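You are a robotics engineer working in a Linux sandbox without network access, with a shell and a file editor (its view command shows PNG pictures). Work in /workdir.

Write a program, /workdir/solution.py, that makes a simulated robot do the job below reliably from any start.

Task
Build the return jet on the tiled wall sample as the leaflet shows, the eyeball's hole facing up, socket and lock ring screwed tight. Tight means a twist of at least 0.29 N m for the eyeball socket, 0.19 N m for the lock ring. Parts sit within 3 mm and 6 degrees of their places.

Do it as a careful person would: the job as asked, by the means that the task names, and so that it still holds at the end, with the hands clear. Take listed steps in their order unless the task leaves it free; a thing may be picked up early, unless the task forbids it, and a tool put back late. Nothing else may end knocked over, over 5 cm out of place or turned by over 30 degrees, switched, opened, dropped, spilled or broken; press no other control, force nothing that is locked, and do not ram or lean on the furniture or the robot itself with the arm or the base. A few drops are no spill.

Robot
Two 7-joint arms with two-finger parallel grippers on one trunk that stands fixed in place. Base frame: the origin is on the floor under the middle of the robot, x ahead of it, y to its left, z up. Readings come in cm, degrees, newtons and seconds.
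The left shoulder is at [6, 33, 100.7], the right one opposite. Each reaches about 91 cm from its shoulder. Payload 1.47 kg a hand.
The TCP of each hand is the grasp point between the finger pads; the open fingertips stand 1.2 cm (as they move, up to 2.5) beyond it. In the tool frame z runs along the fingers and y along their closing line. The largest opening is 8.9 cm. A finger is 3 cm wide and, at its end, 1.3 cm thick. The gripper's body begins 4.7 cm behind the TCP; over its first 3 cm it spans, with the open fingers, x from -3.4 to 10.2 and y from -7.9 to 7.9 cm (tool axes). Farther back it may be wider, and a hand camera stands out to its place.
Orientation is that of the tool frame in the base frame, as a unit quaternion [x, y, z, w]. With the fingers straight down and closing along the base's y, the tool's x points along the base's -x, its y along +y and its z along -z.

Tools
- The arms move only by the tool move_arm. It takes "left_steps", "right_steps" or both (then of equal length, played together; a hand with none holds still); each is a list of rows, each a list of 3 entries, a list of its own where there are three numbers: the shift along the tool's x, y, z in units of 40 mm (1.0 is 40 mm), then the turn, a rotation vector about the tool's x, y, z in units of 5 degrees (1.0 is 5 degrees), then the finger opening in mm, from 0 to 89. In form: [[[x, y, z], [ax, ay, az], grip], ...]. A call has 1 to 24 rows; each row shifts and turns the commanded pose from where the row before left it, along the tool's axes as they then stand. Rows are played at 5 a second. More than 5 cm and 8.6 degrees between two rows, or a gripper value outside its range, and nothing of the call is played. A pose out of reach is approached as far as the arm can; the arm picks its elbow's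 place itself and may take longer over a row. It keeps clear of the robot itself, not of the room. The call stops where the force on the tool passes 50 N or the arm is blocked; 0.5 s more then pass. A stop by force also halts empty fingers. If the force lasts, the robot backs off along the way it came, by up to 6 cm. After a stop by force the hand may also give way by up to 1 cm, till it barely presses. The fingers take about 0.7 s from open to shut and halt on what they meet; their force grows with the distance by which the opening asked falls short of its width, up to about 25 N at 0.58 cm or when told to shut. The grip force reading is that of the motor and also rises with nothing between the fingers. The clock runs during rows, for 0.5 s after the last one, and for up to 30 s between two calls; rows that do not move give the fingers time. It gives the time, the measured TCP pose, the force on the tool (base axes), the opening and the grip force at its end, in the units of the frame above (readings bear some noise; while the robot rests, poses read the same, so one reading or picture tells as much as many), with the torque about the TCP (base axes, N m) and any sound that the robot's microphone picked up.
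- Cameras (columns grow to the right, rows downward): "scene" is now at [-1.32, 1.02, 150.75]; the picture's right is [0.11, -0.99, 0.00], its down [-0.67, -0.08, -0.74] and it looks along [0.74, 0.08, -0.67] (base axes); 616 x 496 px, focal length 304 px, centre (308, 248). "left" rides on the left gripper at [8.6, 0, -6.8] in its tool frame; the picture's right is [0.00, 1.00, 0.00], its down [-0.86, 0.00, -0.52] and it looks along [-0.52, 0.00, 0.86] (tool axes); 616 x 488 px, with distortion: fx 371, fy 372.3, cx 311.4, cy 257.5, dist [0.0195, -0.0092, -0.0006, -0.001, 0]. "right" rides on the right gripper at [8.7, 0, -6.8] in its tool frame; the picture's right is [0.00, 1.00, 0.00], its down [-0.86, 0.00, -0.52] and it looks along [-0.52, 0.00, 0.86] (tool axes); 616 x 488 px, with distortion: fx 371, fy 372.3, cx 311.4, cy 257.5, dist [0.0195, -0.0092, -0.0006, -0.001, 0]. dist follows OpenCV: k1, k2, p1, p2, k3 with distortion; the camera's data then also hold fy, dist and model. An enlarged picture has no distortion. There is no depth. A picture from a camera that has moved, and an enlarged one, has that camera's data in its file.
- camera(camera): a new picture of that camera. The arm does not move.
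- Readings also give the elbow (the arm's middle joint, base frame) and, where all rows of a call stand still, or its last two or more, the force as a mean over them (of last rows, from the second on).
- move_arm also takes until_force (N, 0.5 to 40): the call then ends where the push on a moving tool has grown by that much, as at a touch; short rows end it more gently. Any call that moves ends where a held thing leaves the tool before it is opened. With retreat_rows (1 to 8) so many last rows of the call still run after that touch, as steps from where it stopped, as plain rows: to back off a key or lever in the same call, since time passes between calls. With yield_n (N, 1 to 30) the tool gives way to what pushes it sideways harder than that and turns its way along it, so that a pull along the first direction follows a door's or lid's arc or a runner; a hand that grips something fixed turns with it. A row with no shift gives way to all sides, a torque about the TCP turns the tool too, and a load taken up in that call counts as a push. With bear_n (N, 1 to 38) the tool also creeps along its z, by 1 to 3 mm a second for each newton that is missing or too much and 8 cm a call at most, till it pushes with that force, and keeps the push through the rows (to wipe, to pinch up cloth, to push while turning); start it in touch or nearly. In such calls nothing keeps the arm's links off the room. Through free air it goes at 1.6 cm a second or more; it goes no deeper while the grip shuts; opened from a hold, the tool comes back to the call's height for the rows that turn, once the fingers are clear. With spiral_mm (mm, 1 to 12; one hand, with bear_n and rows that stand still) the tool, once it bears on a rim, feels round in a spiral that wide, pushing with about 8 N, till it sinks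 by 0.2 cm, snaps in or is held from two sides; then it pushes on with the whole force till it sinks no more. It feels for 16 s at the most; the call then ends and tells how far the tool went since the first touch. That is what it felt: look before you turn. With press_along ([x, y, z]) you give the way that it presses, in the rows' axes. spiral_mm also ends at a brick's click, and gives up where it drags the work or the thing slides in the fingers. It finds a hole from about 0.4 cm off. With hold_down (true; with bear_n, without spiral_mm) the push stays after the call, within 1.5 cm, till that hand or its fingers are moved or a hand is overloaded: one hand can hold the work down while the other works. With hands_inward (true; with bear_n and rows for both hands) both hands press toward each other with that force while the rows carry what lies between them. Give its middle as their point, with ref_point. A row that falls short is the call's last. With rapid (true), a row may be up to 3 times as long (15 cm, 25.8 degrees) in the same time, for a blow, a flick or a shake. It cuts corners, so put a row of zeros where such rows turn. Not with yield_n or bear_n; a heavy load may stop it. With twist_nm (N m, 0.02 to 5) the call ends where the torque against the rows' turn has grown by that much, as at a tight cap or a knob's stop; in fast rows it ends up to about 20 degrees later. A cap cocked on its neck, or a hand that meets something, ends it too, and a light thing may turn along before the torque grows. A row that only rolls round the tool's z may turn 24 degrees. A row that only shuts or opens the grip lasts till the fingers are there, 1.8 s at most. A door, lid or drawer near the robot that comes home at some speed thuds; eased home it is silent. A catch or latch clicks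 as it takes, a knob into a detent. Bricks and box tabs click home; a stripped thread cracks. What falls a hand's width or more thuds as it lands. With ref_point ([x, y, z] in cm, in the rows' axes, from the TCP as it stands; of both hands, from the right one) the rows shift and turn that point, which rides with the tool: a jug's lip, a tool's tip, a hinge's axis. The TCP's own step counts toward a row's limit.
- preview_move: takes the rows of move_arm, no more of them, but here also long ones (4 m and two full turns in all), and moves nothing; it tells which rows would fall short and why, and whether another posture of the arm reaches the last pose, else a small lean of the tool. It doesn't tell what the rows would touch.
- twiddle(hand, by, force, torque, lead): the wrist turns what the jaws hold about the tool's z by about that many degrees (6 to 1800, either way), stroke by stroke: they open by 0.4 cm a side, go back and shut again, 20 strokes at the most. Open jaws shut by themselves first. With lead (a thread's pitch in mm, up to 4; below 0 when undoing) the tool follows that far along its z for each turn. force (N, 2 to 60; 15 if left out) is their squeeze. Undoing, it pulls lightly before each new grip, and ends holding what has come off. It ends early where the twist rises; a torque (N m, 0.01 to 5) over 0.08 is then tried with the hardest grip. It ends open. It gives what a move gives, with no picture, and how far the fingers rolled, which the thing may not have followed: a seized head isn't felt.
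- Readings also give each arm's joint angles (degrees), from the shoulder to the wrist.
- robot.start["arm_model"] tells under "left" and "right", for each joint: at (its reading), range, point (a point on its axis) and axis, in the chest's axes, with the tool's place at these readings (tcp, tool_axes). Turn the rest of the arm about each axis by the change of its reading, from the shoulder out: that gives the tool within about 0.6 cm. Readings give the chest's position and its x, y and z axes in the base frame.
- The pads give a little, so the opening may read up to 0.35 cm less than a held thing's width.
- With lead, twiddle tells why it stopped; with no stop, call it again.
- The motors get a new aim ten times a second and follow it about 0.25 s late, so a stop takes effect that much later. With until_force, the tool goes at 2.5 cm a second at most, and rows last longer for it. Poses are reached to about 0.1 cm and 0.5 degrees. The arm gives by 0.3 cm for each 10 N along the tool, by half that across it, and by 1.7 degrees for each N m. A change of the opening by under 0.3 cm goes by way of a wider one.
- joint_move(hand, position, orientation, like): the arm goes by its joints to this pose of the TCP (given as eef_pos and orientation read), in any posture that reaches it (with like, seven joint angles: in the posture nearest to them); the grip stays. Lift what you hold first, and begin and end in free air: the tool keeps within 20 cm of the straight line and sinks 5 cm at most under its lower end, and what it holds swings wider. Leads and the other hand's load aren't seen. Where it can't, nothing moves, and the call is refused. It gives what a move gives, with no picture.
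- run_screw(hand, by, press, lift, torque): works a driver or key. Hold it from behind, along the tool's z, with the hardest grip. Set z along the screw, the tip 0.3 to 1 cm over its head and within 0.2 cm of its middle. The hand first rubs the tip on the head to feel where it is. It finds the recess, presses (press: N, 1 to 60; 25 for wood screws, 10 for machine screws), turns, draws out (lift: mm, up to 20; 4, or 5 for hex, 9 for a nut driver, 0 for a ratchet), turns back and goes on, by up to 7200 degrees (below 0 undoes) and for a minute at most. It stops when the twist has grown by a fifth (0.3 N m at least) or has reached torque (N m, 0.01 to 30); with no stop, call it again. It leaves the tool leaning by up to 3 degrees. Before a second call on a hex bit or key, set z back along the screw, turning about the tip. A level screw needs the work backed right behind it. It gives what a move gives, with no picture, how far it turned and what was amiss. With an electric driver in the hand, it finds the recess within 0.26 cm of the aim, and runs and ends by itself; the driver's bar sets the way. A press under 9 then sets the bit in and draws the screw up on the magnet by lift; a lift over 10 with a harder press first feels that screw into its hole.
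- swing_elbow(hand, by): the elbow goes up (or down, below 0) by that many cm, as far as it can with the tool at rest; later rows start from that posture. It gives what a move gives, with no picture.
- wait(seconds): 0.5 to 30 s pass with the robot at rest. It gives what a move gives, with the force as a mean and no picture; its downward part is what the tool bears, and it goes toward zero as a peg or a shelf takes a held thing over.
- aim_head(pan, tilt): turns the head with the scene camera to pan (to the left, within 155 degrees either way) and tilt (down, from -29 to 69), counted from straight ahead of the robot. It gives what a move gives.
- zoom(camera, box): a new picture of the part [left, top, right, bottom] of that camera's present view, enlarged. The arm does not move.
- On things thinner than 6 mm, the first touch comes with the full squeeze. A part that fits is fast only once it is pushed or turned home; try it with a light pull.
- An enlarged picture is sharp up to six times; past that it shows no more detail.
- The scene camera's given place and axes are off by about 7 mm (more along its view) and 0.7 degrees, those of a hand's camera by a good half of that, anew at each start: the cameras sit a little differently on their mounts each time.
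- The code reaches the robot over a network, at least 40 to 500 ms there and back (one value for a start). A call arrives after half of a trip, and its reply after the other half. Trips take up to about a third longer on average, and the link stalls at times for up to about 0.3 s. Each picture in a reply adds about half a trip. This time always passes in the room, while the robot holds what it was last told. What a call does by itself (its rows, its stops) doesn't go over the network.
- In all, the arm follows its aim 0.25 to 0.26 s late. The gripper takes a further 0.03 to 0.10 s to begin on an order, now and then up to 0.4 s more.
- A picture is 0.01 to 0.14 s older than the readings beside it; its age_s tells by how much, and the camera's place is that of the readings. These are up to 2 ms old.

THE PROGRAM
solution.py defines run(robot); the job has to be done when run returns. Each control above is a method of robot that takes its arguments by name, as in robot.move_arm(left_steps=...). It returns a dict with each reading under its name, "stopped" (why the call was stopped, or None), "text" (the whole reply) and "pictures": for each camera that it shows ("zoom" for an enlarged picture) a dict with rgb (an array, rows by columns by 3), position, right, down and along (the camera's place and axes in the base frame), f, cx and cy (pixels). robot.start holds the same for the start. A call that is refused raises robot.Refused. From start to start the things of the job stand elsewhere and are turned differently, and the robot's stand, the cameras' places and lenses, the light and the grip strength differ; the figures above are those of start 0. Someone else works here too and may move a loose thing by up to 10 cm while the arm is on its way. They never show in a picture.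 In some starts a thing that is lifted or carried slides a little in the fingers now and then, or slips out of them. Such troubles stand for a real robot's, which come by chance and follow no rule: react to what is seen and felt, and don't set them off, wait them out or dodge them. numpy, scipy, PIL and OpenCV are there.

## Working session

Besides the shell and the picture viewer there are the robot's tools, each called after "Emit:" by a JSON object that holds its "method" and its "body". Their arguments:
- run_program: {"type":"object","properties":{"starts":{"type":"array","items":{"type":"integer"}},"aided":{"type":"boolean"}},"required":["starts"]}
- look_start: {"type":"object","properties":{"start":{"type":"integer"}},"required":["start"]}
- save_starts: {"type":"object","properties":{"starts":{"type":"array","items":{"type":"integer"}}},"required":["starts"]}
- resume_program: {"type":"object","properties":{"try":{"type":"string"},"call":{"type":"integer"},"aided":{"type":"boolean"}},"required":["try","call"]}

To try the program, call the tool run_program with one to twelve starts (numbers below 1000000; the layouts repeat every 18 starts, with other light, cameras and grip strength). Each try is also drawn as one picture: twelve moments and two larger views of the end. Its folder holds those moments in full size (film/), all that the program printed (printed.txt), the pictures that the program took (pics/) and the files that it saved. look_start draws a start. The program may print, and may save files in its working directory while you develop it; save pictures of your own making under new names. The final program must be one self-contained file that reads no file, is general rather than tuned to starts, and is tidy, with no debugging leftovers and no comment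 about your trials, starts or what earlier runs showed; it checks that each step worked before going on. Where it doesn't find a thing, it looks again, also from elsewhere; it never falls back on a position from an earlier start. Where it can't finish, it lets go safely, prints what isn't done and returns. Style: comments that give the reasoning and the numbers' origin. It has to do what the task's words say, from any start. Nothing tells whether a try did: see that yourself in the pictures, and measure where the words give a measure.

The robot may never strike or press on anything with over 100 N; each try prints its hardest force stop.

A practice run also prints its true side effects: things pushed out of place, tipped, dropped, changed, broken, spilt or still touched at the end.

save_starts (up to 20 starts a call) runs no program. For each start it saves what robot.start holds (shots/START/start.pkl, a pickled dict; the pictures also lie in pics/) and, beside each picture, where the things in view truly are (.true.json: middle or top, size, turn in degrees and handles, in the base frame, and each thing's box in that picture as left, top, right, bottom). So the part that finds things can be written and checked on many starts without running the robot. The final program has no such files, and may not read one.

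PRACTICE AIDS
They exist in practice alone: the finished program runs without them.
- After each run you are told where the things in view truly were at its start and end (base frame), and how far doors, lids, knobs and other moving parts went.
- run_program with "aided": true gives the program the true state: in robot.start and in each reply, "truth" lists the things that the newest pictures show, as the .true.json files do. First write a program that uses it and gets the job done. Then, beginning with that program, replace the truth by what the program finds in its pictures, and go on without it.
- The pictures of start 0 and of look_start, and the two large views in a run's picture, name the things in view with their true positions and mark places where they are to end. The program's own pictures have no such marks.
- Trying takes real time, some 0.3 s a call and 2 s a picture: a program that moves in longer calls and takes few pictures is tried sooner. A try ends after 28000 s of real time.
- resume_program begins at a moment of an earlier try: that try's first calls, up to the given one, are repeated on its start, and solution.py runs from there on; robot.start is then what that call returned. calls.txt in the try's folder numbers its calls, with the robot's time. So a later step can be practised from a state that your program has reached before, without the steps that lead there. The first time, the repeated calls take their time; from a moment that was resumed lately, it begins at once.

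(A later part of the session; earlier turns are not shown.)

```bash
cd /workdir/dev; sed -n 1,420p p5_job.py
```

```text
# ---------------------------------------------------------------- the job

# Levels over the floor of the fitting's recess, measured in pictures and by touch.
BENCH, RAILS, TILES, RIM = -4.3, -2.6, -0.3, 0.7

# seat: the level of the part's foot when fitted; lands: its level where it meets its thread.
# band: the height over the foot at which it is gripped; bite: how far past that the fingertips go.
# match: the least share of its outline that must be seen; other things reach 0.1 less at most.
# lead: the thread's pitch in mm.  twists: N m to tighten with, the first about half as much
# again as is asked; the later ones, still over it, are for pads that slip.
Step = namedtuple("Step", "shape seat lands band bite match lead twists")
STEPS = (Step(GASKET, 0.0, 0.0, 0.16, 0.42, 0.48, 0, ()),
         Step(FACE_RING, 0.37, 0.37, 0.35, 0.3, 0.6, 0, ()),
         Step(SOCKET, -0.9, -0.2, 2.85, 0.35, 0.62, 2.5, (0.45, 0.38, 0.33)),
         Step(EYEBALL, 2.22, 2.22, 1.45, 0.5, 0.72, 0, ()),
         Step(LOCK_RING, 2.63, 3.1, 0.7, 0.4, 0.6, 2.0, (0.34, 0.28, 0.23)))
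ROUNDS = 16     # of looking and acting, for one part; without trouble it takes two to four


def hand_points(opening):
    """Points on the fingertips and on the rest of the hand in tool axes, from the gripper's data."""
    def box(xs, ys, zs):
        spans = [np.linspace(a, b, int(abs(b - a) / 1.2) + 2) for a, b in (xs, ys, zs)]
        points = np.stack(np.meshgrid(*spans), axis=-1).reshape(-1, 3)
        return np.vstack([points, points * [1, -1, 1]])

    tip, inner = tip_depth(opening), opening / 2
    fingers = box((-1.5, 1.5), (inner, inner + 1.3), (tip - 2.5, tip))
    links = box((-1.5, 1.5), (inner, inner + 3.4), (-4.7, tip - 2.5))
    body = box((-3.4, 10.2), (0, 7.9), (-7.7, -4.7))
    flange = box((-5, 5), (0, 5), (-12, -10))
    return fingers, np.vstack([links, body, flange])


def opening_for(step):
    return min(2 * step.shape.radius + 1.4, WIDEST)


def headroom(step, pose):
    """How far the fingertips rise from their grip to the top of the part."""
    return step.shape.highest(pose) - (pose.foot + pose.axis * step.band)[2] + step.bite


class Job:
    """Each round looks at where the part really is and then does what that calls for, so a part
    that was moved, slid or fell is dealt with like any other."""

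    def __init__(self, robot):
        self.robot = robot
        self.arms = [Arm(robot, "right"), Arm(robot, "left")]
        self.arm = self.arms[0]     # the one at work; the other is parked
        self.foot = None            # of the fitting
        self.square = 0.0           # bearing of the sample's edges
        self.rest = None            # middle of the gasket's rest and bearing of its rails
        self.places = {}            # shape: pose, of the loose parts as last seen
        self.fitted = {}            # shape: level, of the parts that are in place
        self.held = None            # pose in tool axes of the part in the hand
        self.misses = []            # where the part in question was expected and not seen

    # ------------------------------------------------------------ getting about

    def solids(self, but=None):
        """The fitting and what is in it, as (shape, pose)."""
        return [(shape, Pose(self.foot + UP * level, UP))
                for shape, level in {FITTING: 0.0, **self.fitted}.items() if shape is not but]

    def off_sample(self, points):
        """How far the points lie outside the 20.8 cm square of the sample, seen from above."""
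        return abs((points - self.foot) @ rot(UP * self.square))[..., :2].max(axis=-1) - 10.4

    def room(self, tcp, tool, step, pose):
        """The least distance from the open hand to the things round the part.
        The fingertips may come down to whatever the part lies on."""
        fingers, rest = (points @ tool.T + tcp for points in hand_points(opening_for(step)))
        points = np.vstack([fingers, rest, self.arm.wrist(tcp, tool) - UP * 7])
        floor = self.foot[2]
        # Each thing is its outline from above, as distances outside it, and its top.
        things = [(self.foot[0] - 19 - points[:, 0], floor + BENCH), (self.off_sample(points), floor + TILES)]
        for shape, place in [*self.solids(), *self.places.items()]:
            if shape is not step.shape:
                radius = shape.radius if abs(place.axis[2]) > 0.9 else np.hypot(shape.radius, shape.height / 2)
                things.append((np.hypot(*(points - shape.middle(place)).T[:2]) - radius, shape.highest(place)))
        if self.rest is not None:
            things.append((np.hypot(*(points - self.rest[0]).T[:2]) - 7.1, floor + RAILS))
        gaps = [np.maximum(aside, points[:, 2] - top)[len(fingers) * (top < step.shape.lowest(pose) + 0.3):].min()
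                for aside, top in things]
        # The leaflet stands behind the sample and the parts, at times closely, and leans back.
        leaflet = max(self.foot[0] + 16, pose.foot[0] + step.shape.radius + 2.5) + (points[:, 2] - floor - BENCH) / 4
        return min(*gaps, (leaflet - points[:, 0]).min())

    def travel(self, tcp, tool):
        """Take the hand there over the top of everything, turning it well in front of the leaflet."""
        arm = self.arm
        if apart(arm.tcp, tcp) > 3 or np.linalg.norm(rotvec(arm.tool.T @ tool)) > 15:
            # The jet stands 5.1 high; a leant hand's farthest corner hangs lower than its fingers.
            lean = np.radians(max(angle(-UP, arm.tool[:, 2]), angle(-UP, tool[:, 2])))
            high = self.foot[2] + 6.5 + max(2.5, 12.9 * np.sin(lean) - 4.7 * np.cos(lean))
            start = arm.tcp, arm.tool
            for (end, attitude), limit in ((start, np.inf), (start, 3), ((tcp, tool), 3), ((tcp, tool), np.inf)):
                point = np.array([min(end[0], self.foot[0] + limit), end[1], max(end[2], high)])
                attitude = arm.attitude(point, *arm.angles(end, attitude))
                if np.linalg.norm(point - arm.tcp) > 1 or np.linalg.norm(rotvec(arm.tool.T @ attitude)) > 15:
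                    arm.go(point, attitude)
        arm.go(tcp, tool, step=2.0)

    def park(self):
        self.travel(self.arm.home, self.arm.attitude(self.arm.home, 0))

    def use(self, arm):
        if arm is not self.arm:
            self.park()
            self.arm = arm

    def use_for(self, point):
        """Change hands if the point lies well over on the other hand's side."""
        if point[1] * self.arm.side < -7:
            self.use(next(arm for arm in self.arms if arm is not self.arm))

    # ------------------------------------------------------------ finding the fitting

    def likely_places(self):
        """Where the fitting may be: where it was, then wherever the head camera sees the tiles."""
        if self.foot is not None:
            yield self.foot
            self.park()
        for pan, tilt in ((0, 45), (25, 45), (-25, 45), (0, 25), (0, 65)):
            self.robot.aim_head(pan=pan, tilt=tilt)
            tiles = tile_patch(View(self.robot.camera(camera="scene")["pictures"]["scene"]))
            if tiles is not None:
                yield tiles + UP * 2

    def find_fitting(self):
        arm, known = self.arm, self.foot is not None
        for place in self.likely_places():
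            tcp = place + UP * 17
            (self.travel if known else arm.go)(tcp, arm.pitched(tcp, 0, 20))
            view = arm.look(place, 12)
            # The head camera's height is good to about 3 cm.
            levels = [self.foot[2]] if known else place[2] + np.arange(-3.5, 3.6, 0.7)
            guesses = [Pose(np.array([*place[:2], z]), UP) for z in levels]
            found = fit(view, FITTING, guesses, 10, upright=arm.mount.any())
            if found.match > (0.35 if arm.mount.any() else 0.55):
                self.foot = found.pose.foot
                self.square = line_bearing(view, self.foot + UP * TILES, 5.8, 9, 4)
                return
        raise Trouble("the wall fitting is not to be seen")

    def calibrate(self):
        """Work out how this hand's camera sits, from the empty fitting seen four ways and touched."""
        arm, sightings = self.arm, []

        def sight(slack):
            view = arm.look(self.foot, 6.5)
            found = fit(view, FITTING, [Pose(self.foot + UP * z, UP) for z in (-0.6, 0, 0.6)], slack)
            if found.match < 0.5:
                raise Trouble("the wall fitting is not where it was")
            sightings.append(sighting(view, found.pose))

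        for height, roll, pitch in ((13, 0, 25), (9, -100, 0), (9, 80, 0)):
            self.travel(self.foot + UP * height, arm.pitched(self.foot, roll, pitch))
            sight(2.0)
        arm.mount, self.foot, _ = calibrate(sightings, self.foot, felt=False)
        arm.go(self.foot + UP * 5, arm.attitude(self.foot, 0))
        arm.go(self.foot + UP * 3.2, within=0.15, wary=True)
        sight(0.6)
        # The open fingertips just span the fitting's rim.
        if not arm.feel(self.foot + UP * 1.0, step=0.12):
            raise Trouble("the rim of the wall fitting is not felt")
        felt = np.array([*self.foot[:2], arm.tcp[2] - tip_depth(arm.gap) - RIM])
        arm.mount, self.foot, error = calibrate(sightings, felt, felt=True)
        if error > 0.06:
            arm.mount = np.zeros(6)
            raise Trouble("the views of the wall fitting do not agree")

    def sight_fitting(self, view, part):
        """Bring the fitting's place up to date from a view in which the (shape, pose) part covers some of it."""
        found = fit(view, FITTING, [Pose(self.foot, UP)], 0.6, [*self.solids(but=FITTING), part], upright=True)
        if found.match < 0.4:
            raise Trouble("the wall fitting is not where it was")
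        self.foot = found.pose.foot

    # ------------------------------------------------------------ finding the parts

    def supports(self, step, point):
        """The heights at which the part's lowest point may lie there."""
        if apart(point, self.foot) < 4.5:
            levels = step.lands, step.lands + 1.2
        elif self.off_sample(point) < 0:
            levels = TILES,
        else:
            levels = (BENCH, RAILS) if step.shape is GASKET else (BENCH,)
        return [self.foot[2] + level for level in levels]

    def settle(self, view, step, pose):
        """Away from the fitting, a part that is close to lying flat does, which fixes its place better."""
        if angle(pose.axis, UP) < 4 and apart(pose.foot, self.foot) > 4.5:
            for z in self.supports(step, pose.foot):
                if abs(pose.foot[2] - z) < 0.5:
                    flat = Pose(view.at_level(view.project(pose.foot), z), UP)
                    return refine(view, step.shape, flat, self.solids(), z).pose
        return pose

    def identify(self, step, wide, pixel):
        """Enlarge the view round that pixel and see whether the part is there, upright or not."""
        arm, shape = self.arm, step.shape
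        levels = self.supports(step, wide.at_level(pixel, self.foot[2] + shape.height / 2))
        under = [(wide.at_level(pixel, z + shape.height / 2), z) for z in levels]
        view = arm.look(under[-1][0], shape.radius + 2.5)
        rounds = ([shape.resting(xy, axis, z) for xy, z in under for axis in axes]
                  for axes in ([UP], [-UP, *leanings(UP, 20, 45, 90)]))
        found = recognise(view, shape, rounds, 2.0, arm.wood, self.solids(), step.match + 0.15)
        if found.match < step.match or sum(apart(miss, found.pose.foot) < 1 for miss in self.misses) > 1:
            return False
        pose = self.places[shape] = self.settle(view, step, found.pose)
        if shape is GASKET and abs(pose.foot[2] - self.foot[2] - RAILS) < 0.01:
            self.rest = pose.foot, line_bearing(view, pose.foot, 0, 2.2, 2)
        return True

    def survey(self, point, steps):
        """Look straight down on the bench round the point and note where those parts are.
        The fingers cover the near third of the view, so the hand stands back from the point."""
        self.use_for(point)
        arm = self.arm
        tcp = np.array([point[0] - 7, point[1], self.foot[2] + 24])
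        self.travel(tcp, arm.pitched(tcp, 0, 33))
        wide = arm.look()
        arm.wood = wood_tones(wide)
        for step in steps:
            level = self.foot[2] + BENCH + step.shape.height / 2
            # The leaflet's drawings have neither wood nor tiles round them.
            pixels = [pixel for pixel, on_wood in spots(wide, step.shape, arm.wood, level)
                      if on_wood or self.off_sample(wide.at_level(pixel, self.foot[2])) < 2]
            # What has dropped into the fitting does not stand out by its colour.
            if apart(point, self.foot) < 12:
                pixels.append(wide.project(self.foot + UP * (step.lands + step.shape.height / 2)))
            any(self.identify(step, wide, pixel) for pixel in pixels)

    def search(self, step, near):
        """Survey the bench from one place after another, beginning near that point."""
        here = np.array([np.clip(near[0], self.foot[0] - 10, self.foot[0] + 12), near[1], 0])
        grid = [self.foot + [x, y, 0] for x in (-10, 0, 12) for y in (-32, -16, 0, 16, 32)]
        for point in [here, *sorted(grid, key=lambda p: apart(p, here))]:
            self.survey(point, [step])
            if step.shape in self.places:
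                return
        raise Lost(f"the {step.shape.name} is not to be seen")

    # ------------------------------------------------------------ taking a part

    def on_rails(self, pose):
        return self.rest is not None and np.linalg.norm(pose.foot - self.rest[0]) < 1.2

    def grip_at(self, step, pose, tool):
        """The TCP that puts the pads on the part's band.  A leant finger has one corner lower,
        so it takes the part nearer to that corner, which may come within 0.05 of the support."""
        sine = abs(tool[2, 0])
        aside = max(1.5 - 0.18 / max(sine, 1e-6), 0) * np.sign(tool[2, 0]) * tool[:, 0]
        tip = pose.foot + pose.axis * step.band + tool[:, 2] * step.bite + aside
        if not self.on_rails(pose):
            tip[2] = max(tip[2], step.shape.lowest(pose) + 0.05 + 1.5 * sine)
        return tip - tool[:, 2] * tip_depth(2 * step.shape.radius)

    def choose_grip(self, step, pose):
        """(TCP, tool, room) of the grip that has room round the hand and is most nearly along the part's axis."""
        arm, grips = self.arm, []
        for roll, pitch in product([arm.roll, *range(-150, 151, 10)], range(0, 61, 10)):
            tool = arm.pitched(pose.foot, roll, pitch)
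            closing = tool[:, 1] - pose.axis * (tool[:, 1] @ pose.axis)
            # The gasket overhangs its rails at the sides only.
            if angle(tool[:, 1], closing) > 8 or self.on_rails(pose) and abs(tool[:, 1] @ heading(self.rest[1])) > 0.2:
                continue
            tool = rot(swing(tool[:, 1], closing)) @ tool
            tcp = self.grip_at(step, pose, tool)
            if arm.reaches(tcp, tool):
                room = self.room(tcp, tool, step, pose)
                skew = angle(-tool[:, 2], UP if step.shape is EYEBALL else pose.axis)
                # A skew grip may need a second one, so it is worth a few mm of room to avoid it.
                cost = skew + 10 * (skew > 3) + 0.02 * (abs(roll - arm.roll) + abs(roll)) - 40 * min(room, 1.2)
                grips.append((cost, tcp, tool, room))
        if not grips:
            raise Lost(f"the {step.shape.name} is out of reach")
        return min(grips, key=lambda grip: grip[0])[1:]

    def approach(self, step):
        """Hover over the part with open fingers and see exactly where it is."""
        shape = step.shape
        if shape not in self.places:
            self.search(step, self.arm.tcp)
        self.use_for(self.places[shape].foot)
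        arm, pose = self.arm, self.places.pop(shape)
        tcp, tool, _ = self.choose_grip(step, pose)
        arm.opening = opening_for(step)
        self.travel(tcp + UP * (headroom(step, pose) + 3), tool)
        middle = shape.middle(pose)
        view = arm.look(middle, 7 if apart(middle, self.foot) < 3 else shape.radius + 2)
        rounds = ([shape.posed(middle, axis) for axis in axes]
                  for axes in ([pose.axis], [-pose.axis, *leanings(pose.axis, 12, 25, 45, 65, 90)]))
        found = recognise(view, shape, rounds, 1.5, arm.wood, self.solids(), step.match + 0.15)
        if found.match < step.match:
            self.misses.append(pose.foot)
            raise Trouble(f"the {shape.name} is not where it was")
        pose = self.places[shape] = self.settle(view, step, found.pose)
        if apart(shape.middle(pose), self.foot) < 3:
            self.sight_fitting(view, (shape, pose))
        return pose

    def reach_round(self, step, pose, tcp, tool):
        """Bring the open fingers down either side of the part."""
        arm, clear = self.arm, headroom(step, pose)
        self.travel(tcp + UP * (clear + 3), tool)
        arm.go(tcp + UP * (clear + 0.4), tool, within=0.1, wary=True)
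        if arm.feel(tcp) and arm.tcp[2] > tcp[2] + 0.3:
            raise Trouble(f"a finger comes down on something at the {step.shape.name}")

    def grasp(self, step, pose):
        arm = self.arm
        arm.grip(0)
        del self.places[step.shape]
        if not self.has_width_of(step):
            raise Trouble(f"the fingers close to {arm.gap} cm on the {step.shape.name}")
        self.held = Pose((pose.foot - arm.tcp) @ arm.tool, pose.axis @ arm.tool)
        self.misses.clear()

    def has_width_of(self, step):
        """The pads give by up to 0.35 cm, and the flutes are about 0.1 deep."""
        return -0.5 < self.arm.gap - 2 * step.shape.radius < 0.3

    def pick(self, step, pose):
        arm, shape = self.arm, step.shape
        tcp, tool, room = self.choose_grip(step, pose)
        if room < -0.5:
            raise Trouble(f"there is no room to take the {shape.name}")
        self.reach_round(step, pose, tcp, tool)
        self.grasp(step, pose)
        arm.go(arm.tcp + UP * max(self.foot[2] + RIM + 1 - shape.lowest(pose), 2.5), wary=True)
        self.see_held(step)

    # ------------------------------------------------------------ carrying and placing

    def carried(self):
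        return Pose(self.arm.tcp + self.arm.tool @ self.held.foot, self.arm.tool @ self.held.axis)

    def see_held(self, step, view=None):
        """Measure how the part sits in the fingers now.  It can slide, and swivel between the pads."""
        arm, shape, last = self.arm, step.shape, self.carried()
        view = view or arm.look(shape.middle(last), shape.radius + 2)
        found = fit(view, shape, [last], 1.0)
        if found.match < step.match + 0.15:
            swivelled = [shape.posed(shape.middle(last) + arm.tool[:, 2] * out, rot(arm.tool[:, 1] * by) @ last.axis)
                         for by in range(-45, 46, 9) for out in (0, 0.6)]
            found = max(found, fit(view, shape, swivelled, 1.5), key=lambda f: f.match)
        if found.match < step.match - 0.1:
            raise Trouble(f"the {shape.name} is not seen in the hand")
        self.held = Pose((found.pose.foot - arm.tcp) @ arm.tool, found.pose.axis @ arm.tool)

    def holding(self, step, level, roll):
        """(TCP, tool) that hold the part upright over the fitting with its foot at that level.
        The eyeball goes in whichever way it is held and is set upright afterwards."""
        tool = self.arm.attitude(self.foot, roll)
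        if step.shape is not EYEBALL:
            tool = tool @ rot(swing(self.held.axis, -UP))
        return self.foot + UP * (level + step.shape.height / 2) - tool @ step.shape.middle(self.held), tool

    def carry(self, step, point):
        """Take the part over that point.  It stays low, so that it would not fall far, and rises
        only to pass the fitting, 9.5 cm from whose axis the fingers and any part are clear of it."""
        arm, shape = self.arm, step.shape
        middle = shape.middle(self.carried())
        out = (middle - self.foot) * [1, 1, 0]
        gate = self.foot + unit(out) * min(np.linalg.norm(out), 9.5)
        top = max(solid.highest(pose) for solid, pose in self.solids())
        high = middle[2] + max(top + 1.3 - shape.lowest(self.carried()), 0)
        for xy, z in ((gate, middle[2]), (gate, high), (point, high)):
            target = np.array([*xy[:2], z])
            if np.linalg.norm(target - shape.middle(self.carried())) > 0.5:
                tool = arm.attitude(target, *arm.angles(arm.tcp, arm.tool))
                arm.go(target - tool @ shape.middle(self.held), tool, step=1.5)

    def let_go(self, step, pose):
        self.arm.grip(opening_for(step))
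        self.held, self.places[step.shape] = None, pose

    def set_down(self, step):
        """Put the part on a corner of the tiles, as near to upright as the hand can turn it,
        to take it again more squarely."""
        arm, shape, ways = self.arm, step.shape, []
        corners = [self.foot + 9.5 * heading(self.square + 45 + 90 * k) + UP * TILES for k in range(4)]
        corners = sorted(corners, key=lambda corner: apart(corner, arm.shoulder))[:2]
        self.carry(step, corners[0])
        self.see_held(step)
        for (rank, corner), roll, pitch in product(enumerate(corners), range(-150, 151, 30), range(-65, 66, 5)):
            tool = arm.pitched(corner, roll, pitch)
            pose = shape.resting(corner, tool @ self.held.axis, corner[2])
            cost = angle(pose.axis, UP) + 5 * rank + 0.02 * abs(roll - arm.roll)
            ways.append((cost, pose.foot - tool @ self.held.foot, tool, pose))
        for _, tcp, tool, pose in sorted(ways, key=lambda way: way[0]):
            if arm.reaches(tcp, tool) and self.room(tcp, tool, step, pose) > 0.8:
                self.travel(tcp + UP * 2.5, tool)
                arm.feel(tcp - UP * 0.8)
                self.let_go(step, shape.resting(shape.middle(pose), UP, shape.lowest(pose)))
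                return
        raise Trouble(f"there is no room to put the {shape.name} down")

    def roll_to_insert(self, step):
        """A roll at which the hand can hold the part upright on its seat, or None.  A part to be
        screwed has to be along the wrist's axis, and the wrist is wound back for one long turn."""
        if step.lead:
            return -150 if angle(self.held.axis, -UP) < 3.5 else None
        level = max(step.lands, RIM) + 0.5
        for roll in sorted([self.arm.roll, *range(-150, 151, 15)], key=lambda r: abs(r - self.arm.roll)):
            tcp, tool = self.holding(step, level, roll)
            if self.arm.reaches(tcp, tool) and self.room(tcp, tool, step, Pose(self.foot + UP * level, UP)) > -0.1:
                return roll
        return None

    def insert(self, step):
        """Line the part up over its seat by sight, lower it till it touches, and let go."""
        arm, shape = self.arm, step.shape
```

```bash
cd /workdir/dev; sed -n '421,$p' p5_job.py; cat dbg.py; cat mk.sh lg.sh x1.py
```

```text
        # The rings are wider than the recess lets the fingers go; they drop the last few mm.
        touch = max(step.lands, RIM + step.bite - step.band)
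        self.carry(step, self.foot)
        for _ in range(6):
            roll = self.roll_to_insert(step)
            if roll is None:
                return
            arm.go(*self.holding(step, touch + 3, roll), step=1.5, within=0.15)
            view = arm.look(self.foot + UP * (touch + 2), 7)
            self.see_held(step, view)
            self.sight_fitting(view, (shape, self.carried()))
            tcp, tool = self.holding(step, touch + 0.8, roll)
            if apart(tcp, arm.tcp) > 0.4 or np.linalg.norm(rotvec(arm.tool.T @ tool)) > 3:
                continue
            arm.go(tcp, tool, within=0.07, wary=True)
            before = self.held
            self.see_held(step)
            if np.linalg.norm(shape.middle(self.held) - shape.middle(before)) > 0.2 or angle(self.held.axis, before.axis) > 3:
                continue
            arm.feel(self.holding(step, step.lands - 0.5, roll)[0], force=4, step=0.15)
            if step.lead:
                if self.carried().foot[2] > self.foot[2] + step.lands + 0.25:
                    continue
                self.start_thread()
            self.let_go(step, shape.posed(self.foot + UP * (step.lands + shape.height / 2), self.carried().axis))
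            return
        raise Trouble(f"the {shape.name} does not line up with its seat")

    def nudge(self, pose):
        """Push a ring that hangs on the rim to the middle, with an open finger level with the rim."""
        arm, inward = self.arm, unit((self.foot - pose.foot) * [1, 1, 0])
        roll = (bearing(self.foot - arm.shoulder) - bearing(inward)) % 180 - 90
        tcp = np.array([*pose.foot[:2], self.foot[2] + RIM + 0.15 + tip_depth(WIDEST)])
        self.travel(tcp + UP * 3, arm.attitude(self.foot, roll))
        arm.feel(tcp)
        arm.feel(np.array([*(self.foot + inward * (WIDEST / 2 - GASKET.radius))[:2], arm.tcp[2]]), force=5, step=0.1)

    def wipe_upright(self, pose):
        """Roll the eyeball in its socket by stroking its top with the fingertips.  Once its flat
        lies against them it turns no farther, so the stroke may be a little too long."""
        arm, gap = self.arm, 1.0
        middle = EYEBALL.middle(pose)
        stroke = min(np.radians(angle(pose.axis, UP)) * EYEBALL.radius + 0.3, 1.4) * unit(pose.axis * [-1, -1, 0])
        tcp = np.array([*(middle - stroke / 2)[:2], EYEBALL.highest(pose) + tip_depth(gap)])
        arm.grip(gap)
        self.travel(tcp + UP * 1.0, arm.attitude(tcp, arm.roll))
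        if not arm.feel(tcp - UP * 0.6, step=0.1):
            raise Trouble("the eyeball is not felt")
        arm.play(arm.line(arm.tcp + stroke, arm.tool, 0.07), bear_n=3)
        arm.go(arm.tcp + UP * 1.5, step=0.5)
        self.places[EYEBALL] = EYEBALL.posed(middle, UP)

    # ------------------------------------------------------------ screwing

    def start_thread(self):
        """Turn the held part 300 degrees clockwise about its own axis while bearing on it lightly."""
        arm, turns = self.arm, [rot(-UP * by) for by in np.linspace(0, 150, 20)[1:]]
        for _ in range(2):
            foot = self.carried().foot
            if arm.play([(foot + turn @ (arm.tcp - foot), turn @ arm.tool) for turn in turns], bear_n=5, twist_nm=0.2):
                break

    def twiddle(self, step, by, torque):
        """Returns whether the torque was reached, and how far the fingers rolled."""
        arm = self.arm
        stopped = arm.call("twiddle", hand=arm.name, by=by, force=12, torque=torque, lead=step.lead)
        arm.opening = min(arm.gap, WIDEST)
        return "torque asked" in (stopped or ""), abs(arm.reply["fingers rolled"])

    def screw(self, step, pose):
        """Run the part down its thread and tighten it.  Returns whether it is tight."""
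        arm, level = self.arm, pose.foot[2] - self.foot[2]
        pose = Pose(self.foot + UP * level, UP)
        caught = level < step.lands - 0.07
        tool = arm.attitude(self.foot, -60 if caught else -150)
        tcp = self.grip_at(step, pose, tool)
        self.reach_round(step, pose, tcp, tool)
        arm.go(tcp, tool, within=0.07)
        if not caught:
            self.grasp(step, pose)
            self.start_thread()
            self.let_go(step, pose)
            return False
        self.places[step.shape] = Pose(self.foot + UP * step.seat, UP)
        if not self.twiddle(step, max(level - step.seat, 0) * 3600 / step.lead + 200, 0.1)[0]:
            return False
        # The last 30 degrees take up the twist.  It is tight when it twice takes the torque
        # without turning.  Short strokes, since slipping pads would drag the loose sample round.
        for torque in step.twists:
            firm = 0
            for _ in range(4):
                reached, rolled = self.twiddle(step, 50, torque)
                if not reached:
                    break
                firm += rolled < 8
                if firm == 2:
                    return True
        return False

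    # ------------------------------------------------------------ the whole

    def recover(self, step):
        """After trouble: open an empty hand, and make sure of the fitting's place."""
        if not self.has_width_of(step):
            self.held = None
        if self.held is None:
            self.arm.grip(max(opening_for(step), min(self.arm.gap, WIDEST)))
            self.places.pop(step.shape, None)
        here = self.arm.tcp
        self.find_fitting()
        if self.held is None:
            self.search(step, here)

    def install(self, step):
        shape, tight, troubled = step.shape, False, False
        for _ in range(ROUNDS):
            try:
                if troubled:
                    self.recover(step)
                    troubled = False
                if self.held is None:
                    pose = self.approach(step)
                    middle = shape.middle(pose) - self.foot
                    off, level, tilt = np.hypot(*middle[:2]), middle[2] - shape.height / 2, angle(pose.axis, UP)
                    seated = off < 0.25 and abs(level - step.seat) < 0.2
                    if seated and tilt < (2 if shape is EYEBALL else 3.5) and (tight or not step.lead):
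                        del self.places[shape]
                        self.fitted[shape] = step.seat
                        return
                    if seated and shape is EYEBALL:
                        self.wipe_upright(pose)
                    elif step.lead and off < 0.25 and tilt < 3.5 and level < step.lands + 0.2:
                        tight = self.screw(step, pose)
                    elif shape in (GASKET, FACE_RING) and off < 1.5 and tilt < 20:
                        self.nudge(pose)
                    else:
                        self.pick(step, pose)
                if self.held is not None and self.roll_to_insert(step) is not None:
                    self.insert(step)
                if self.held is not None:
                    self.set_down(step)
            except Trouble as trouble:
                print(f"Looking again: {trouble}.")
                troubled = True
        raise Lost(f"the {shape.name} would not go in")

    def prepare(self, arm):
        for _ in range(4):
            try:
                self.use(arm)
                self.find_fitting()
                self.calibrate()
                self.survey(self.foot + [0, 22 * arm.side, 0], [s for s in STEPS if s.shape not in self.places])
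                return
            except Trouble as trouble:
                print(f"Looking again: {trouble}.")
        raise Lost(f"the {arm.name} hand cannot make out the wall fitting")

    def build(self):
        for arm in self.arms:
            arm.go(np.array([*arm.tcp[:2], max(arm.tcp[2], arm.home[2] + 2)]))
            arm.unwind(arm.home)
        for arm in self.arms:
            self.prepare(arm)
        for step in STEPS:
            self.install(step)
            print(f"The {step.shape.name} is in place.")
        self.park()


def run(robot):
    job = Job(robot)
    try:
        job.build()
    except (Trouble, Lost) as trouble:
        print("Not done:", trouble)


# ======== development wrapper
import time as _time
np.set_printoptions(suppress=True,precision=2,linewidth=220)
_LOG=open('log.txt','w')
_S=dict(n=0,t=0,truth={},k=0)
def _log(*a):
    print('%4d %6.1f'%(_S['n'],_S['t']),*a,file=_LOG,flush=True)
class _Proxy:
    def __init__(s,r): s._r=r; s.start=r.start; s.Refused=r.Refused
    def __getattr__(s,n):
        f=getattr(s._r,n)
        def g(**k):
            _S['n']+=1
            r=f(**k); _S['t']=r.get('time',_S['t'])
            if 'truth' in r and r.get('pictures'): _S['truth']={t['name']:t for t in r['truth']}
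            if r.get('stopped'): _log('    stop',n,r['stopped'][:110])
            if n=='twiddle': _log('    twiddle',k['by'],k['torque'],'rolled',r.get('fingers rolled'),r[k['hand']+'_eef_pos'])
            return r
        return g
def _tr(shape):
    t=_S['truth'].get(shape.name)
    return '' if not t else 'TRUE %s z%s tilt %s'%(t['centre'],t['foot_top_z'],t['tilt'])
def _ps(shape,p): return 'mid %s foot z %.2f tilt %.1f'%(shape.middle(p),p.foot[2],angle(p.axis,UP))
_fit0=fit
def fit(view,shape,guesses,slack,others=(),upright=False,keep=3):
    f=_fit0(view,shape,guesses,slack,others,upright,keep)
    _log('      fit',shape.name,'n%d %.2f'%(len(guesses),f.match),_ps(shape,f.pose),_tr(shape))
    return f
def _wrap(name):
    f=getattr(Job,name)
    def g(self,*a,**k):
        a0=getattr(getattr(a[0],'shape',None),'name','') if a and isinstance(a[0],Step) else ''
        if name not in ('choose_grip','see_held','reach_round','start_thread'): _log(name,a0,self.arm.name)
        r=f(self,*a,**k); A=self.arm
        if name=='choose_grip':
            ro,le=A.angles(r[0],r[1]); _log('    grip',r[0],'roll %.0f lean %.1f room %.2f'%(ro,np.linalg.norm(le),r[2]))
        if name=='see_held': _log('    held',self.held.foot,'skew %.1f gap %.2f'%(angle(self.held.axis,-UP),A.gap))
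        if name=='reach_round': _log('    reached',A.tcp-a[2])
        if name=='start_thread': _log('   ',name,self.carried().foot-self.foot,A.reply[A.name+'_wrist_force'])
        if name=='calibrate': _log('    mount',A.mount,'foot',self.foot,'square %.0f'%self.square)
        return r
    setattr(Job,name,g)
for _n in 'find_fitting calibrate survey search approach choose_grip reach_round pick see_held set_down insert nudge wipe_upright start_thread screw recover'.split():
    if hasattr(Job,_n): _wrap(_n)
import pickle as _pk
_inst=Job.install
def _install(self,step):
    _pk.dump(dict(n=_S['n'],arm=self.arm.name,foot=self.foot,square=self.square,rest=self.rest,places={k.name:tuple(v) for k,v in self.places.items()},
        fitted={k.name:v for k,v in self.fitted.items()},arms=[(a.mount,a.wood,a.opening) for a in self.arms]),open('state%d.pkl'%STEPS.index(step),'wb'))
    _log('=== install',step.shape.name); _inst(self,step)
Job.install=_install
def _load(robot,path):
    S0=_pk.load(open('/workdir/shots/%d/start.pkl'%(int(path.split('_start')[1].split('/')[0])%18),'rb'))
    robot.start=dict(robot.wait(seconds=0.5)); robot.start.setdefault('arm_model',S0['arm_model'])
    robot.start['pictures']={n:robot.camera(camera=n)['pictures'][n] for n in ('left','right')}
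    D=_pk.load(open(path,'rb')); N={p.name:p for p in PARTS}; j=Job(robot)
    j.foot,j.square,j.rest=D['foot'],D['square'],D['rest']; j.places={N[k]:Pose(*v) for k,v in D['places'].items()}; j.fitted={N[k]:v for k,v in D['fitted'].items()}
    for a,(m,w,o) in zip(j.arms,D['arms']): a.mount,a.wood,a.opening=m,w,o
    j.arm=[a for a in j.arms if a.name==D['arm']][0]; return j
_init=Trouble.__init__
def _ti(self,*a): _log('!! TROUBLE',*a); _init(self,*a)
Trouble.__init__=_ti
_run=run
_lg=Job.let_go
def _let(self,step,pose): _log('    letgo',step.shape.middle(self.carried())-self.foot-UP*step.shape.height/2); _lg(self,step,pose)
Job.let_go=_let
def run(robot):
    t=_time.process_time(); P=_Proxy(robot); _run(P); P.aim_head(pan=0,tilt=45); P.camera(camera='scene')
    _log('FINAL',' | '.join(_tr(p)[5:] for p in PARTS)); _log('END cpu %.0f'%(_time.process_time()-t))
#!/bin/bash
cd /workdir/dev; cat p1_head.py p2_see.py p3_find.py p4_arm.py p5_job.py "$@" > ../solution.py; python3 -m py_compile ../solution.py && wc -l ../solution.py
#!/bin/bash
# lg.sh dir from-pattern nlines
awk -v p="$2" '$0~p{f=1} f' /workdir/runs/$1/log.txt | grep -v "stop twiddle\|force on the tool changed" | sed 's/  */ /g; s/eyeball socket/sock/; s/jet eyeball/ball/; s/wall fitting/fitg/; s/rubber gasket/gask/; s/ ring//' | cut -c1-150 | head -${3:-40}
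def run(robot):
    robot=_Proxy(robot); j=_load(robot,'/workdir/runs/019_start4/state3.pkl'); a=j.arm; st=STEPS[3]
    j.find_fitting(); j.pick(st,j.approach(st))
    j.carry(j.foot+UP*5.2); j.see_held(st,a.look(j.foot+UP*6,5))
    a.go(*j.holding(j.foot+UP*2.7+[0.15,0.2,0],a.roll),step=1); a.grip(5.2)
    pose=Pose(j.foot+UP*2.22,UP); hover=j.foot+UP*10.5
    def see():
        a.opening=5.2; a.go(hover); v=a.look(j.foot+UP*3,7); f=fit(v,EYEBALL,[pose],1,j.solids()); j.sight_fitting(v,(EYEBALL,f.pose)); _log('axis',np.degrees(f.pose.axis[:2])); return f.pose
    for k,(gap,wipe,F) in enumerate(((1.0,0,3),(1.0,0.3,3),(1.0,0.4,3),(1.0,0.4,6))):
        p=see(); d=unit(p.axis*[1,1,0])
        a.grip(gap); top=j.foot+UP*(2.22+2.9+tip_depth(gap))
        a.go(top+UP*0.6,within=0.1); a.feel(top-UP*0.4,force=F,step=0.1); _log('touch',a.tcp-top,a.gap)
        if k==0: a.look(j.foot+UP*5,3)
        if wipe:
            a.play(a.line(a.tcp-d*wipe,a.tool,0.05),bear_n=F); _log('wiped',a.tcp-top,a.reply['right_wrist_force'])
        a.go(a.tcp+UP*1,step=0.3)
    see()
```

```bash
cd /workdir/dev; cat off.py dat.py; cat ../mont.py; ./lg.sh 022_start2 "install eyeball" 110; ls ../runs/022_start2/pics | tail -120 | grep png | tr '\n' ' '
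```

```text
import json, glob, pickle, time, sys
from PIL import Image
for _f in ('p1_head.py','p2_see.py','p3_find.py'): exec(open('/workdir/dev/'+_f).read())
np.set_printoptions(suppress=True,precision=3,linewidth=200)
def load(path,mount=np.zeros(6),gap=8.9,hand=True):
    j=json.load(open(path.replace('.png','.json'))); j['rgb']=np.array(Image.open(path).convert('RGB'))
    v=View(j,mount)
    if hand:
        C=np.array([[0,1,0],[-.855,0,-.519],[-.519,0,.855]]).T
        tool=v.stated[1]@C.T; v.hand=(v.stated[0]-tool@[8.68,0,-6.73],tool,gap)
    return v
def draw(v,items,text=''):
    im=v.rgb.copy()
    for shape,pose,*o in items:
        P,px,n=v.outline(shape,pose,*o)
        if len(P)==0: continue
        off,c=v.edges(px,n,2.0); ok=(c>FAINT)&(abs(off)<max(1,0.03*v.scale(pose.foot)))
        for u,k in zip(px,ok): cv2.circle(im,(int(round(u[0]*16)),int(round(u[1]*16))),20,(0,255,0) if k else (255,0,0),-1,cv2.LINE_AA,4)
    cv2.putText(im,text,(5,18),0,0.55,(255,255,0),2)
    return im
def grid(ims,cols,out,scale=1.0):
    ims=[cv2.resize(i,(int(616*scale),int(488*scale)),interpolation=cv2.INTER_AREA) for i in ims]
    while len(ims)%cols: ims.append(ims[0]*0)
    Image.fromarray(np.vstack([np.hstack(ims[i:i+cols]) for i in range(0,len(ims),cols)])).save(out)
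from off import *
import os
def data():
    out={}
    for f in sorted(glob.glob('/workdir/runs/01[56]_start*/data.pkl')):
        D=pickle.load(open(f,'rb')); vs=[]
        for tag,h,rgb,fo,c,st,hand in D['views']:
            pic=dict(rgb=rgb,f=fo,cx=c[0]+.5,cy=c[1]+.5,position=st[0],right=st[1][:,0],down=st[1][:,1],along=st[1][:,2])
            vs.append((tag,h,View(pic,hand=hand)))
        D['views']=vs; out[int(f.split('start')[1].split('/')[0])]=D
    return out
if __name__=='__main__':
    A=data(); grid([v.rgb for s in A for t,h,v in A[s]['views'] if t=='wide'],4,'/workdir/tmp/a.png',0.7); print(list(A))
import sys
from PIL import Image, ImageDraw
def mont(out, files, cols=2, scale=1.0):
    ims=[Image.open(f).convert('RGB') for f in files]
    w=int(max(i.width for i in ims)*scale); h=int(max(i.height for i in ims)*scale)
    rows=(len(ims)+cols-1)//cols
    M=Image.new('RGB',(w*cols,h*rows))
    for k,(i,f) in enumerate(zip(ims,files)):
        i=i.resize((int(i.width*scale),int(i.height*scale)),Image.LANCZOS)
        ImageDraw.Draw(i).text((3,3),'/'.join(f.split('/')[-3:]),fill=(255,255,0))
        M.paste(i,((k%cols)*w,(k//cols)*h))
    M.save(out)
if __name__=='__main__':
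    mont(sys.argv[1],sys.argv[4:],int(sys.argv[2]),float(sys.argv[3]))
 103 147.1 === install sock
 103 147.1 approach sock left
 106 152.0 grip [ 61.94 -23.1 78.68] roll -0 lean 0.0 room 5.32
 109 155.9 fit sock n1 0.92 mid [ 61.94 -23.08 76.22] foot z 74.03 tilt 0.1 TRUE [61.9, -23.1, 76.2] z[74.0, 78.4] tilt 0
 109 155.9 pick sock right
 109 155.9 grip [ 61.91 -23.09 78.67] roll -0 lean 0.0 room 5.31
 115 164.5 reached [ 0.08 -0.1 -0.03]
 118 169.3 fit sock n1 0.89 mid [ 61.91 -23.04 82.35] foot z 80.16 tilt 0.0 TRUE [61.9, -23.0, 82.3] z[80.1, 84.6] tilt 0
 118 169.3 held [-0.06 -0. 4.65] skew 0.0 gap 5.61
 118 169.3 insert sock right
 119 171.4 stop move_arm stopped in row 7 (right hand): the held thing left the tool; the commanded pose is now the measured one
 119 171.4 !! TROUBLE a move stopped in row 7 (right hand): the held thing left the tool
 119 171.4 recover sock right
 120 172.8 find_fitting right
 124 176.3 fit fitg n1 0.69 mid [65.48 0.01 78.64] foot z 78.29 tilt 0.0 
 124 176.3 search sock right
 124 176.3 survey right
 128 180.6 fit sock n1 0.42 mid [ 64.87 -28.96 76.69] foot z 74.50 tilt 1.2 TRUE [65.0, -29.4, 76.2] z[74.0, 78.4] tilt 180
 128 180.6 fit sock n37 0.94 mid [ 65.06 -29.36 76.16] foot z 78.35 tilt 179.8 TRUE [65.0, -29.4, 76.2] z[74.0, 78.4] tilt 180
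 128 180.6 approach sock right
 128 180.6 grip [ 64.13 -29.41 77.54] roll -0 lean 60.0 room 2.57
 131 187.5 fit sock n1 0.99 mid [ 64.94 -29.34 76.11] foot z 78.30 tilt 179.8 TRUE [65.0, -29.4, 76.2] z[74.0, 78.4] tilt 180
 131 187.5 pick sock right
 131 187.5 grip [ 64. -29.4 77.49] roll -0 lean 60.0 room 2.50
 135 195.3 reached [ 0.06 -0.04 -0.05]
 138 200.0 fit sock n1 0.96 mid [ 65.05 -29.35 82.14] foot z 84.33 tilt 179.5 TRUE [65.1, -29.4, 82.2] z[80.0, 84.4] tilt 180
 138 200.0 held [ 1.26 -0.05 0.31] skew 120.5 gap 5.71
 138 200.0 set_down sock right
 142 205.9 fit sock n1 0.55 mid [58.48 -6.88 83.05] foot z 85.13 tilt 161.9 TRUE [58.7, -7.0, 82.8] z[79.5, 86.1] tilt 163
 142 205.9 fit sock n22 0.99 mid [58.62 -6.96 82.76] foot z 84.85 tilt 162.6 TRUE [58.7, -7.0, 82.8] z[79.5, 86.1] tilt 163
 142 205.9 held [0.88 0.08 0.57] skew 119.9 gap 5.71
 146 220.1 letgo [-6.65 -6.76 0.55]
 147 221.0 approach sock right
 147 221.0 grip [58.8 -6.75 82.67] roll 0 lean 0.0 room 2.70
 151 228.8 fit sock n1 0.28 mid [58.36 -6.62 80.37] foot z 78.18 tilt 2.1 TRUE [58.4, -6.4, 80.7] z[76.3, 85.2] tilt 77
 151 228.8 fit sock n61 0.55 mid [58.23 -6.45 80.5 ] foot z 80.32 tilt 85.2 TRUE [58.4, -6.4, 80.7] z[76.3, 85.2] tilt 77
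 151 228.8 !! TROUBLE the sock is not where it was
 151 228.8 recover sock right
 152 231.1 find_fitting right
 155 233.2 fit fitg n1 0.70 mid [65.5 -0. 78.64] foot z 78.29 tilt 0.0 
 155 233.2 search sock right
 155 233.2 survey right
 159 236.2 fit sock n1 0.27 mid [58.67 -7.48 79.43] foot z 77.24 tilt 0.8 TRUE [58.4, -6.4, 80.7] z[76.3, 85.2] tilt 77
 159 236.2 fit sock n37 0.54 mid [57.23 -7.6 80.68] foot z 80.72 tilt 90.9 TRUE [58.4, -6.4, 80.7] z[76.3, 85.2] tilt 77
 160 236.2 fit sock n1 0.32 mid [ 69.8 -21.26 74.97] foot z 72.79 tilt 5.8 TRUE [58.4, -6.4, 80.7] z[76.3, 85.2] tilt 77
 160 236.2 fit sock n37 0.24 mid [ 68.9 -21.86 77.59] foot z 75.98 tilt 42.6 TRUE [58.4, -6.4, 80.7] z[76.3, 85.2] tilt 77
 161 236.2 fit sock n2 0.36 mid [64.68 -0.38 79.87] foot z 77.70 tilt 6.9 TRUE [58.4, -6.4, 80.7] z[76.3, 85.2] tilt 77
 161 236.2 fit sock n74 0.35 mid [65.4 0.36 81.77] foot z 80.26 tilt 46.3 TRUE [58.4, -6.4, 80.7] z[76.3, 85.2] tilt 77
 161 236.2 survey right
 165 242.6 fit sock n1 0.27 mid [58.34 -5.22 80.29] foot z 78.10 tilt 1.0 TRUE [58.4, -6.4, 80.7] z[76.3, 85.2] tilt 77
 165 242.6 fit sock n37 0.40 mid [56.56 -6.09 81.26] foot z 81.22 tilt 88.8 TRUE [58.4, -6.4, 80.7] z[76.3, 85.2] tilt 77
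 166 242.6 fit sock n2 0.46 mid [63.96 0.36 81.27] foot z 79.08 tilt 1.0 TRUE [58.4, -6.4, 80.7] z[76.3, 85.2] tilt 77
 166 242.6 fit sock n74 0.30 mid [65.6 0.36 81.29] foot z 79.75 tilt 45.4 TRUE [58.4, -6.4, 80.7] z[76.3, 85.2] tilt 77
 166 242.6 survey right
 170 248.1 fit sock n1 0.28 mid [58.13 -5.25 80.59] foot z 78.40 tilt 2.1 TRUE [58.4, -6.4, 80.7] z[76.3, 85.2] tilt 77
 170 248.1 fit sock n37 0.41 mid [58.34 -6.07 81.13] foot z 79.53 tilt 43.3 TRUE [58.4, -6.4, 80.7] z[76.3, 85.2] tilt 77
 171 248.1 fit sock n1 0.27 mid [ 69.83 -20.6 75.18] foot z 72.99 tilt 2.8 TRUE [58.4, -6.4, 80.7] z[76.3, 85.2] tilt 77
 171 248.1 fit sock n37 0.25 mid [ 69.13 -20.39 76.49] foot z 74.47 tilt 22.4 TRUE [58.4, -6.4, 80.7] z[76.3, 85.2] tilt 77
 172 248.1 fit sock n2 0.35 mid [64.77 0.28 79.78] foot z 77.59 tilt 2.6 TRUE [58.4, -6.4, 80.7] z[76.3, 85.2] tilt 77
 172 248.1 fit sock n74 0.35 mid [65.62 0.05 80.23] foot z 78.24 tilt 24.6 TRUE [58.4, -6.4, 80.7] z[76.3, 85.2] tilt 77
 172 248.1 survey right
 176 255.0 fit sock n1 0.28 mid [57.22 -7.15 79.6 ] foot z 77.42 tilt 4.9 TRUE [58.4, -6.4, 80.7] z[76.3, 85.2] tilt 77
 176 255.0 fit sock n37 0.46 mid [56.94 -5.75 80.53] foot z 80.61 tilt 92.1 TRUE [58.4, -6.4, 80.7] z[76.3, 85.2] tilt 77
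 177 255.0 fit sock n1 0.31 mid [ 68.72 -21.52 76.08] foot z 73.90 tilt 2.5 TRUE [58.4, -6.4, 80.7] z[76.3, 85.2] tilt 77
 177 255.0 fit sock n37 0.31 mid [ 68.62 -22.23 76.52] foot z 74.44 tilt 18.4 TRUE [58.4, -6.4, 80.7] z[76.3, 85.2] tilt 77
 177 255.0 survey right
 181 259.7 fit sock n1 0.26 mid [58.46 -6.67 79.82] foot z 77.63 tilt 3.2 TRUE [58.4, -6.4, 80.7] z[76.3, 85.2] tilt 77
 181 259.7 fit sock n37 0.47 mid [58.56 -4.55 81.69] foot z 81.74 tilt 91.4 TRUE [58.4, -6.4, 80.7] z[76.3, 85.2] tilt 77
 182 259.7 fit sock n1 0.31 mid [ 69.42 -21.56 75.52] foot z 73.34 tilt 5.1 TRUE [58.4, -6.4, 80.7] z[76.3, 85.2] tilt 77
 182 259.7 fit sock n37 0.39 mid [ 70.56 -22.74 75.72] foot z 74.06 tilt 40.6 TRUE [58.4, -6.4, 80.7] z[76.3, 85.2] tilt 77
 182 259.7 survey right
 186 266.9 survey right
 191 271.1 survey right
 198 278.6 fit sock n1 0.34 mid [58.21 -6.11 80.84] foot z 78.65 tilt 3.0 TRUE [58.4, -6.4, 80.7] z[76.3, 85.2] tilt 77
 198 278.6 fit sock n37 0.38 mid [57.8 -5.72 81.33] foot z 79.84 tilt 47.0 TRUE [58.4, -6.4, 80.7] z[76.3, 85.2] tilt 77
 199 278.6 fit sock n2 0.43 mid [63.55 1.99 81.96] foot z 79.77 tilt 2.2 TRUE [58.4, -6.4, 80.7] z[76.3, 85.2] tilt 77
 199 278.6 fit sock n74 0.48 mid [64.53 0.94 79.69] foot z 81.88 tilt 178.0 TRUE [58.4, -6.4, 80.7] z[76.3, 85.2] tilt 77
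 199 278.6 survey left
 203 283.6 fit sock n1 0.35 mid [58. -6.04 80.28] foot z 78.09 tilt 0.8 TRUE [58.4, -6.4, 80.7] z[76.3, 85.2] tilt 77
 203 283.6 fit sock n37 0.37 mid [58.18 -6.22 81.12] foot z 81.13 tilt 90.4 TRUE [58.4, -6.4, 80.7] z[76.3, 85.2] tilt 77
 203 283.6 survey left
 209 290.5 fit sock n1 0.29 mid [56.76 -8.57 81.66] foot z 79.47 tilt 1.4 TRUE [58.4, -6.4, 80.7] z[76.3, 85.2] tilt 77
 209 290.5 fit sock n37 0.79 mid [58.15 -6.85 81.3 ] foot z 79.67 tilt 41.9 TRUE [58.4, -6.4, 80.7] z[76.3, 85.2] tilt 77
 209 290.5 approach sock right
 209 290.5 grip [57.74 -6.29 83.98] roll 73 lean 40.1 room 1.75
 212 296.9 fit sock n1 0.29 mid [59.63 -7.61 81.61] foot z 80.04 tilt 44.0 TRUE [58.4, -6.4, 80.7] z[76.3, 85.2] tilt 77
 212 296.9 fit sock n61 0.46 mid [58.36 -6.47 80.81] foot z 79.80 tilt 62.4 TRUE [58.4, -6.4, 80.7] z[76.3, 85.2] tilt 77
 212 296.9 !! TROUBLE the sock is not where it was
 212 296.9 recover sock right
 213 298.7 find_fitting right
 216 303.2 fit fitg n1 0.69 mid [65.49 0.01 78.64] foot z 78.29 tilt 0.0 
 216 303.2 search sock right
 216 303.2 survey right
 220 307.4 fit sock n1 0.28 mid [58.54 -7.27 80.01] foot z 77.82 tilt 1.4 TRUE [58.4, -6.4, 80.7] z[76.3, 85.2] tilt 77
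 220 307.4 fit sock n37 0.49 mid [56.94 -5.03 80.72] foot z 80.70 tilt 89.6 TRUE [58.4, -6.4, 80.7] z[76.3, 85.2] tilt 77
 221 307.4 fit sock n1 0.27 mid [ 69.53 -20.94 75.43] foot z 73.24 tilt 0.9 TRUE [58.4, -6.4, 80.7] z[76.3, 85.2] tilt 77
 221 307.4 fit sock n37 0.29 mid [ 69.87 -22.21 76.62] foot z 75.12 tilt 46.9 TRUE [58.4, -6.4, 80.7] z[76.3, 85.2] tilt 77
 222 307.4 fit sock n2 0.39 mid [64.23 -0.38 81.28] foot z 79.10 tilt 1.8 TRUE [58.4, -6.4, 80.7] z[76.3, 85.2] tilt 77
 222 307.4 fit sock n74 0.33 mid [65.46 0.4 81.4 ] foot z 79.89 tilt 46.2 TRUE [58.4, -6.4, 80.7] z[76.3, 85.2] tilt 77
 222 307.4 survey right
 226 313.1 fit sock n1 0.29 mid [57.44 -5.44 80.37] foot z 78.18 tilt 0.9 TRUE [58.4, -6.4, 80.7] z[76.3, 85.2] tilt 77
 226 313.1 fit sock n37 0.43 mid [58.41 -6.38 80.51] foot z 78.45 tilt 19.5 TRUE [58.4, -6.4, 80.7] z[76.3, 85.2] tilt 77
 227 313.1 fit sock n2 0.45 mid [63.9 0.35 81.31] foot z 79.12 tilt 1.0 TRUE [58.4, -6.4, 80.7] z[76.3, 85.2] tilt 77
 227 313.1 fit sock n74 0.28 mid [65.56 0.44 80.78] foot z 79.29 tilt 47.1 TRUE [58.4, -6.4, 80.7] z[76.3, 85.2] tilt 77
 227 313.1 survey right
 231 318.5 fit sock n1 0.29 mid [57.19 -7.16 79.65] foot z 77.46 tilt 2.3 TRUE [58.4, -6.4, 80.7] z[76.3, 85.2] tilt 77
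 231 318.5 fit sock n37 0.46 mid [56.83 -5.82 80.86] foot z 80.86 tilt 90.0 TRUE [58.4, -6.4, 80.7] z[76.3, 85.2] tilt 77
 232 318.5 fit sock n1 0.35 mid [ 69.42 -21.48 75.18] foot z 72.99 tilt 3.5 TRUE [58.4, -6.4, 80.7] z[76.3, 85.2] tilt 77
 232 318.5 fit sock n37 0.33 mid [ 69.26 -22.7 77.32] foot z 75.92 tilt 50.0 TRUE [58.4, -6.4, 80.7] z[76.3, 85.2] tilt 77
 232 318.5 survey right
369_zoom.png 370_zoom.png 372_zoom.png 373_zoom.png 374_zoom.png 377_zoom.png 378_zoom.png 379_zoom.png 385_zoom.png 388_zoom.png 389_zoom.png 390_zoom.png 393_zoom.png 394_zoom.png 395_zoom.png 396_zoom.png 399_zoom.png 400_zoom.png 401_zoom.png 402_zoom.png 405_zoom.png 406_zoom.png 407_zoom.png 411_zoom.png 412_zoom.png 413_zoom.png 417_zoom.png 418_zoom.png 423_zoom.png 427_zoom.png 428_zoom.png 429_zoom.png 432_zoom.png 433_zoom.png 434_zoom.png 435_zoom.png 440_zoom.png 446_zoom.png 447_zoom.png 448_zoom.png 451_zoom.png 452_zoom.png 453_zoom.png 457_zoom.png 458_zoom.png 459_zoom.png 460_zoom.png 465_zoom.png 466_zoom.png 467_zoom.png 468_zoom.png 471_zoom.png 472_zoom.png 473_zoom.png 474_zoom.png 478_zoom.png 479_zoom.png 480_zoom.png 481_zoom.png 483_scene.png 
```

```bash
cd /workdir/runs/022_start2/pics; ls | grep zoom.png | awk -F_ '$1>=140 && $1<=213' | tr '\n' ' '; python3 /workdir/mont.py /workdir/tmp/a.png 3 0.8 151_zoom.png 159_zoom.png 165_zoom.png 176_zoom.png 209_zoom.png 212_zoom.png; cat ../printed.txt | head -30
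```

```text
143_zoom.png 149_zoom.png 153_zoom.png 154_zoom.png 157_zoom.png 166_zoom.png 170_zoom.png 181_zoom.png 185_zoom.png 188_zoom.png 189_zoom.png 190_zoom.png 191_zoom.png 195_zoom.png 196_zoom.png 197_zoom.png 200_zoom.png 201_zoom.png 202_zoom.png 203_zoom.png 207_zoom.png 208_zoom.png 209_zoom.png 212_zoom.png 213_zoom.png The rubber gasket is in place.
The face ring is in place.
Looking again: a move stopped in row 7 (right hand): the held thing left the tool.
Looking again: the eyeball socket is not where it was.
Looking again: the eyeball socket is not where it was.
Looking again: the eyeball socket is not where it was.
Looking again: a move stopped in row 5 (right hand): the arm was blocked (forearm on something outside).
Looking again: a move stopped in row 8 (right hand): the arm was blocked (forearm on something outside).
Looking again: a move stopped in row 6 (right hand): the arm was blocked.
Not done: the eyeball socket is not to be seenTraceback (most recent call last):
  File "/workdir/mont.py", line 14, in <module>
    mont(sys.argv[1],sys.argv[4:],int(sys.argv[2]),float(sys.argv[3]))
    ~~~~^^^^^^^^^^^^^^^^^^^^^^^^^^^^^^^^^^^^^^^^^^^^^^^^^^^^^^^^^^^^^^
  File "/workdir/mont.py", line 4, in mont
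    ims=[Image.open(f).convert('RGB') for f in files]
         ~~~~~~~~~~^^^
    fp = builtins.open(filename, "rb")
FileNotFoundError: [Errno 2] No such file or directory: '151_zoom.png'
```

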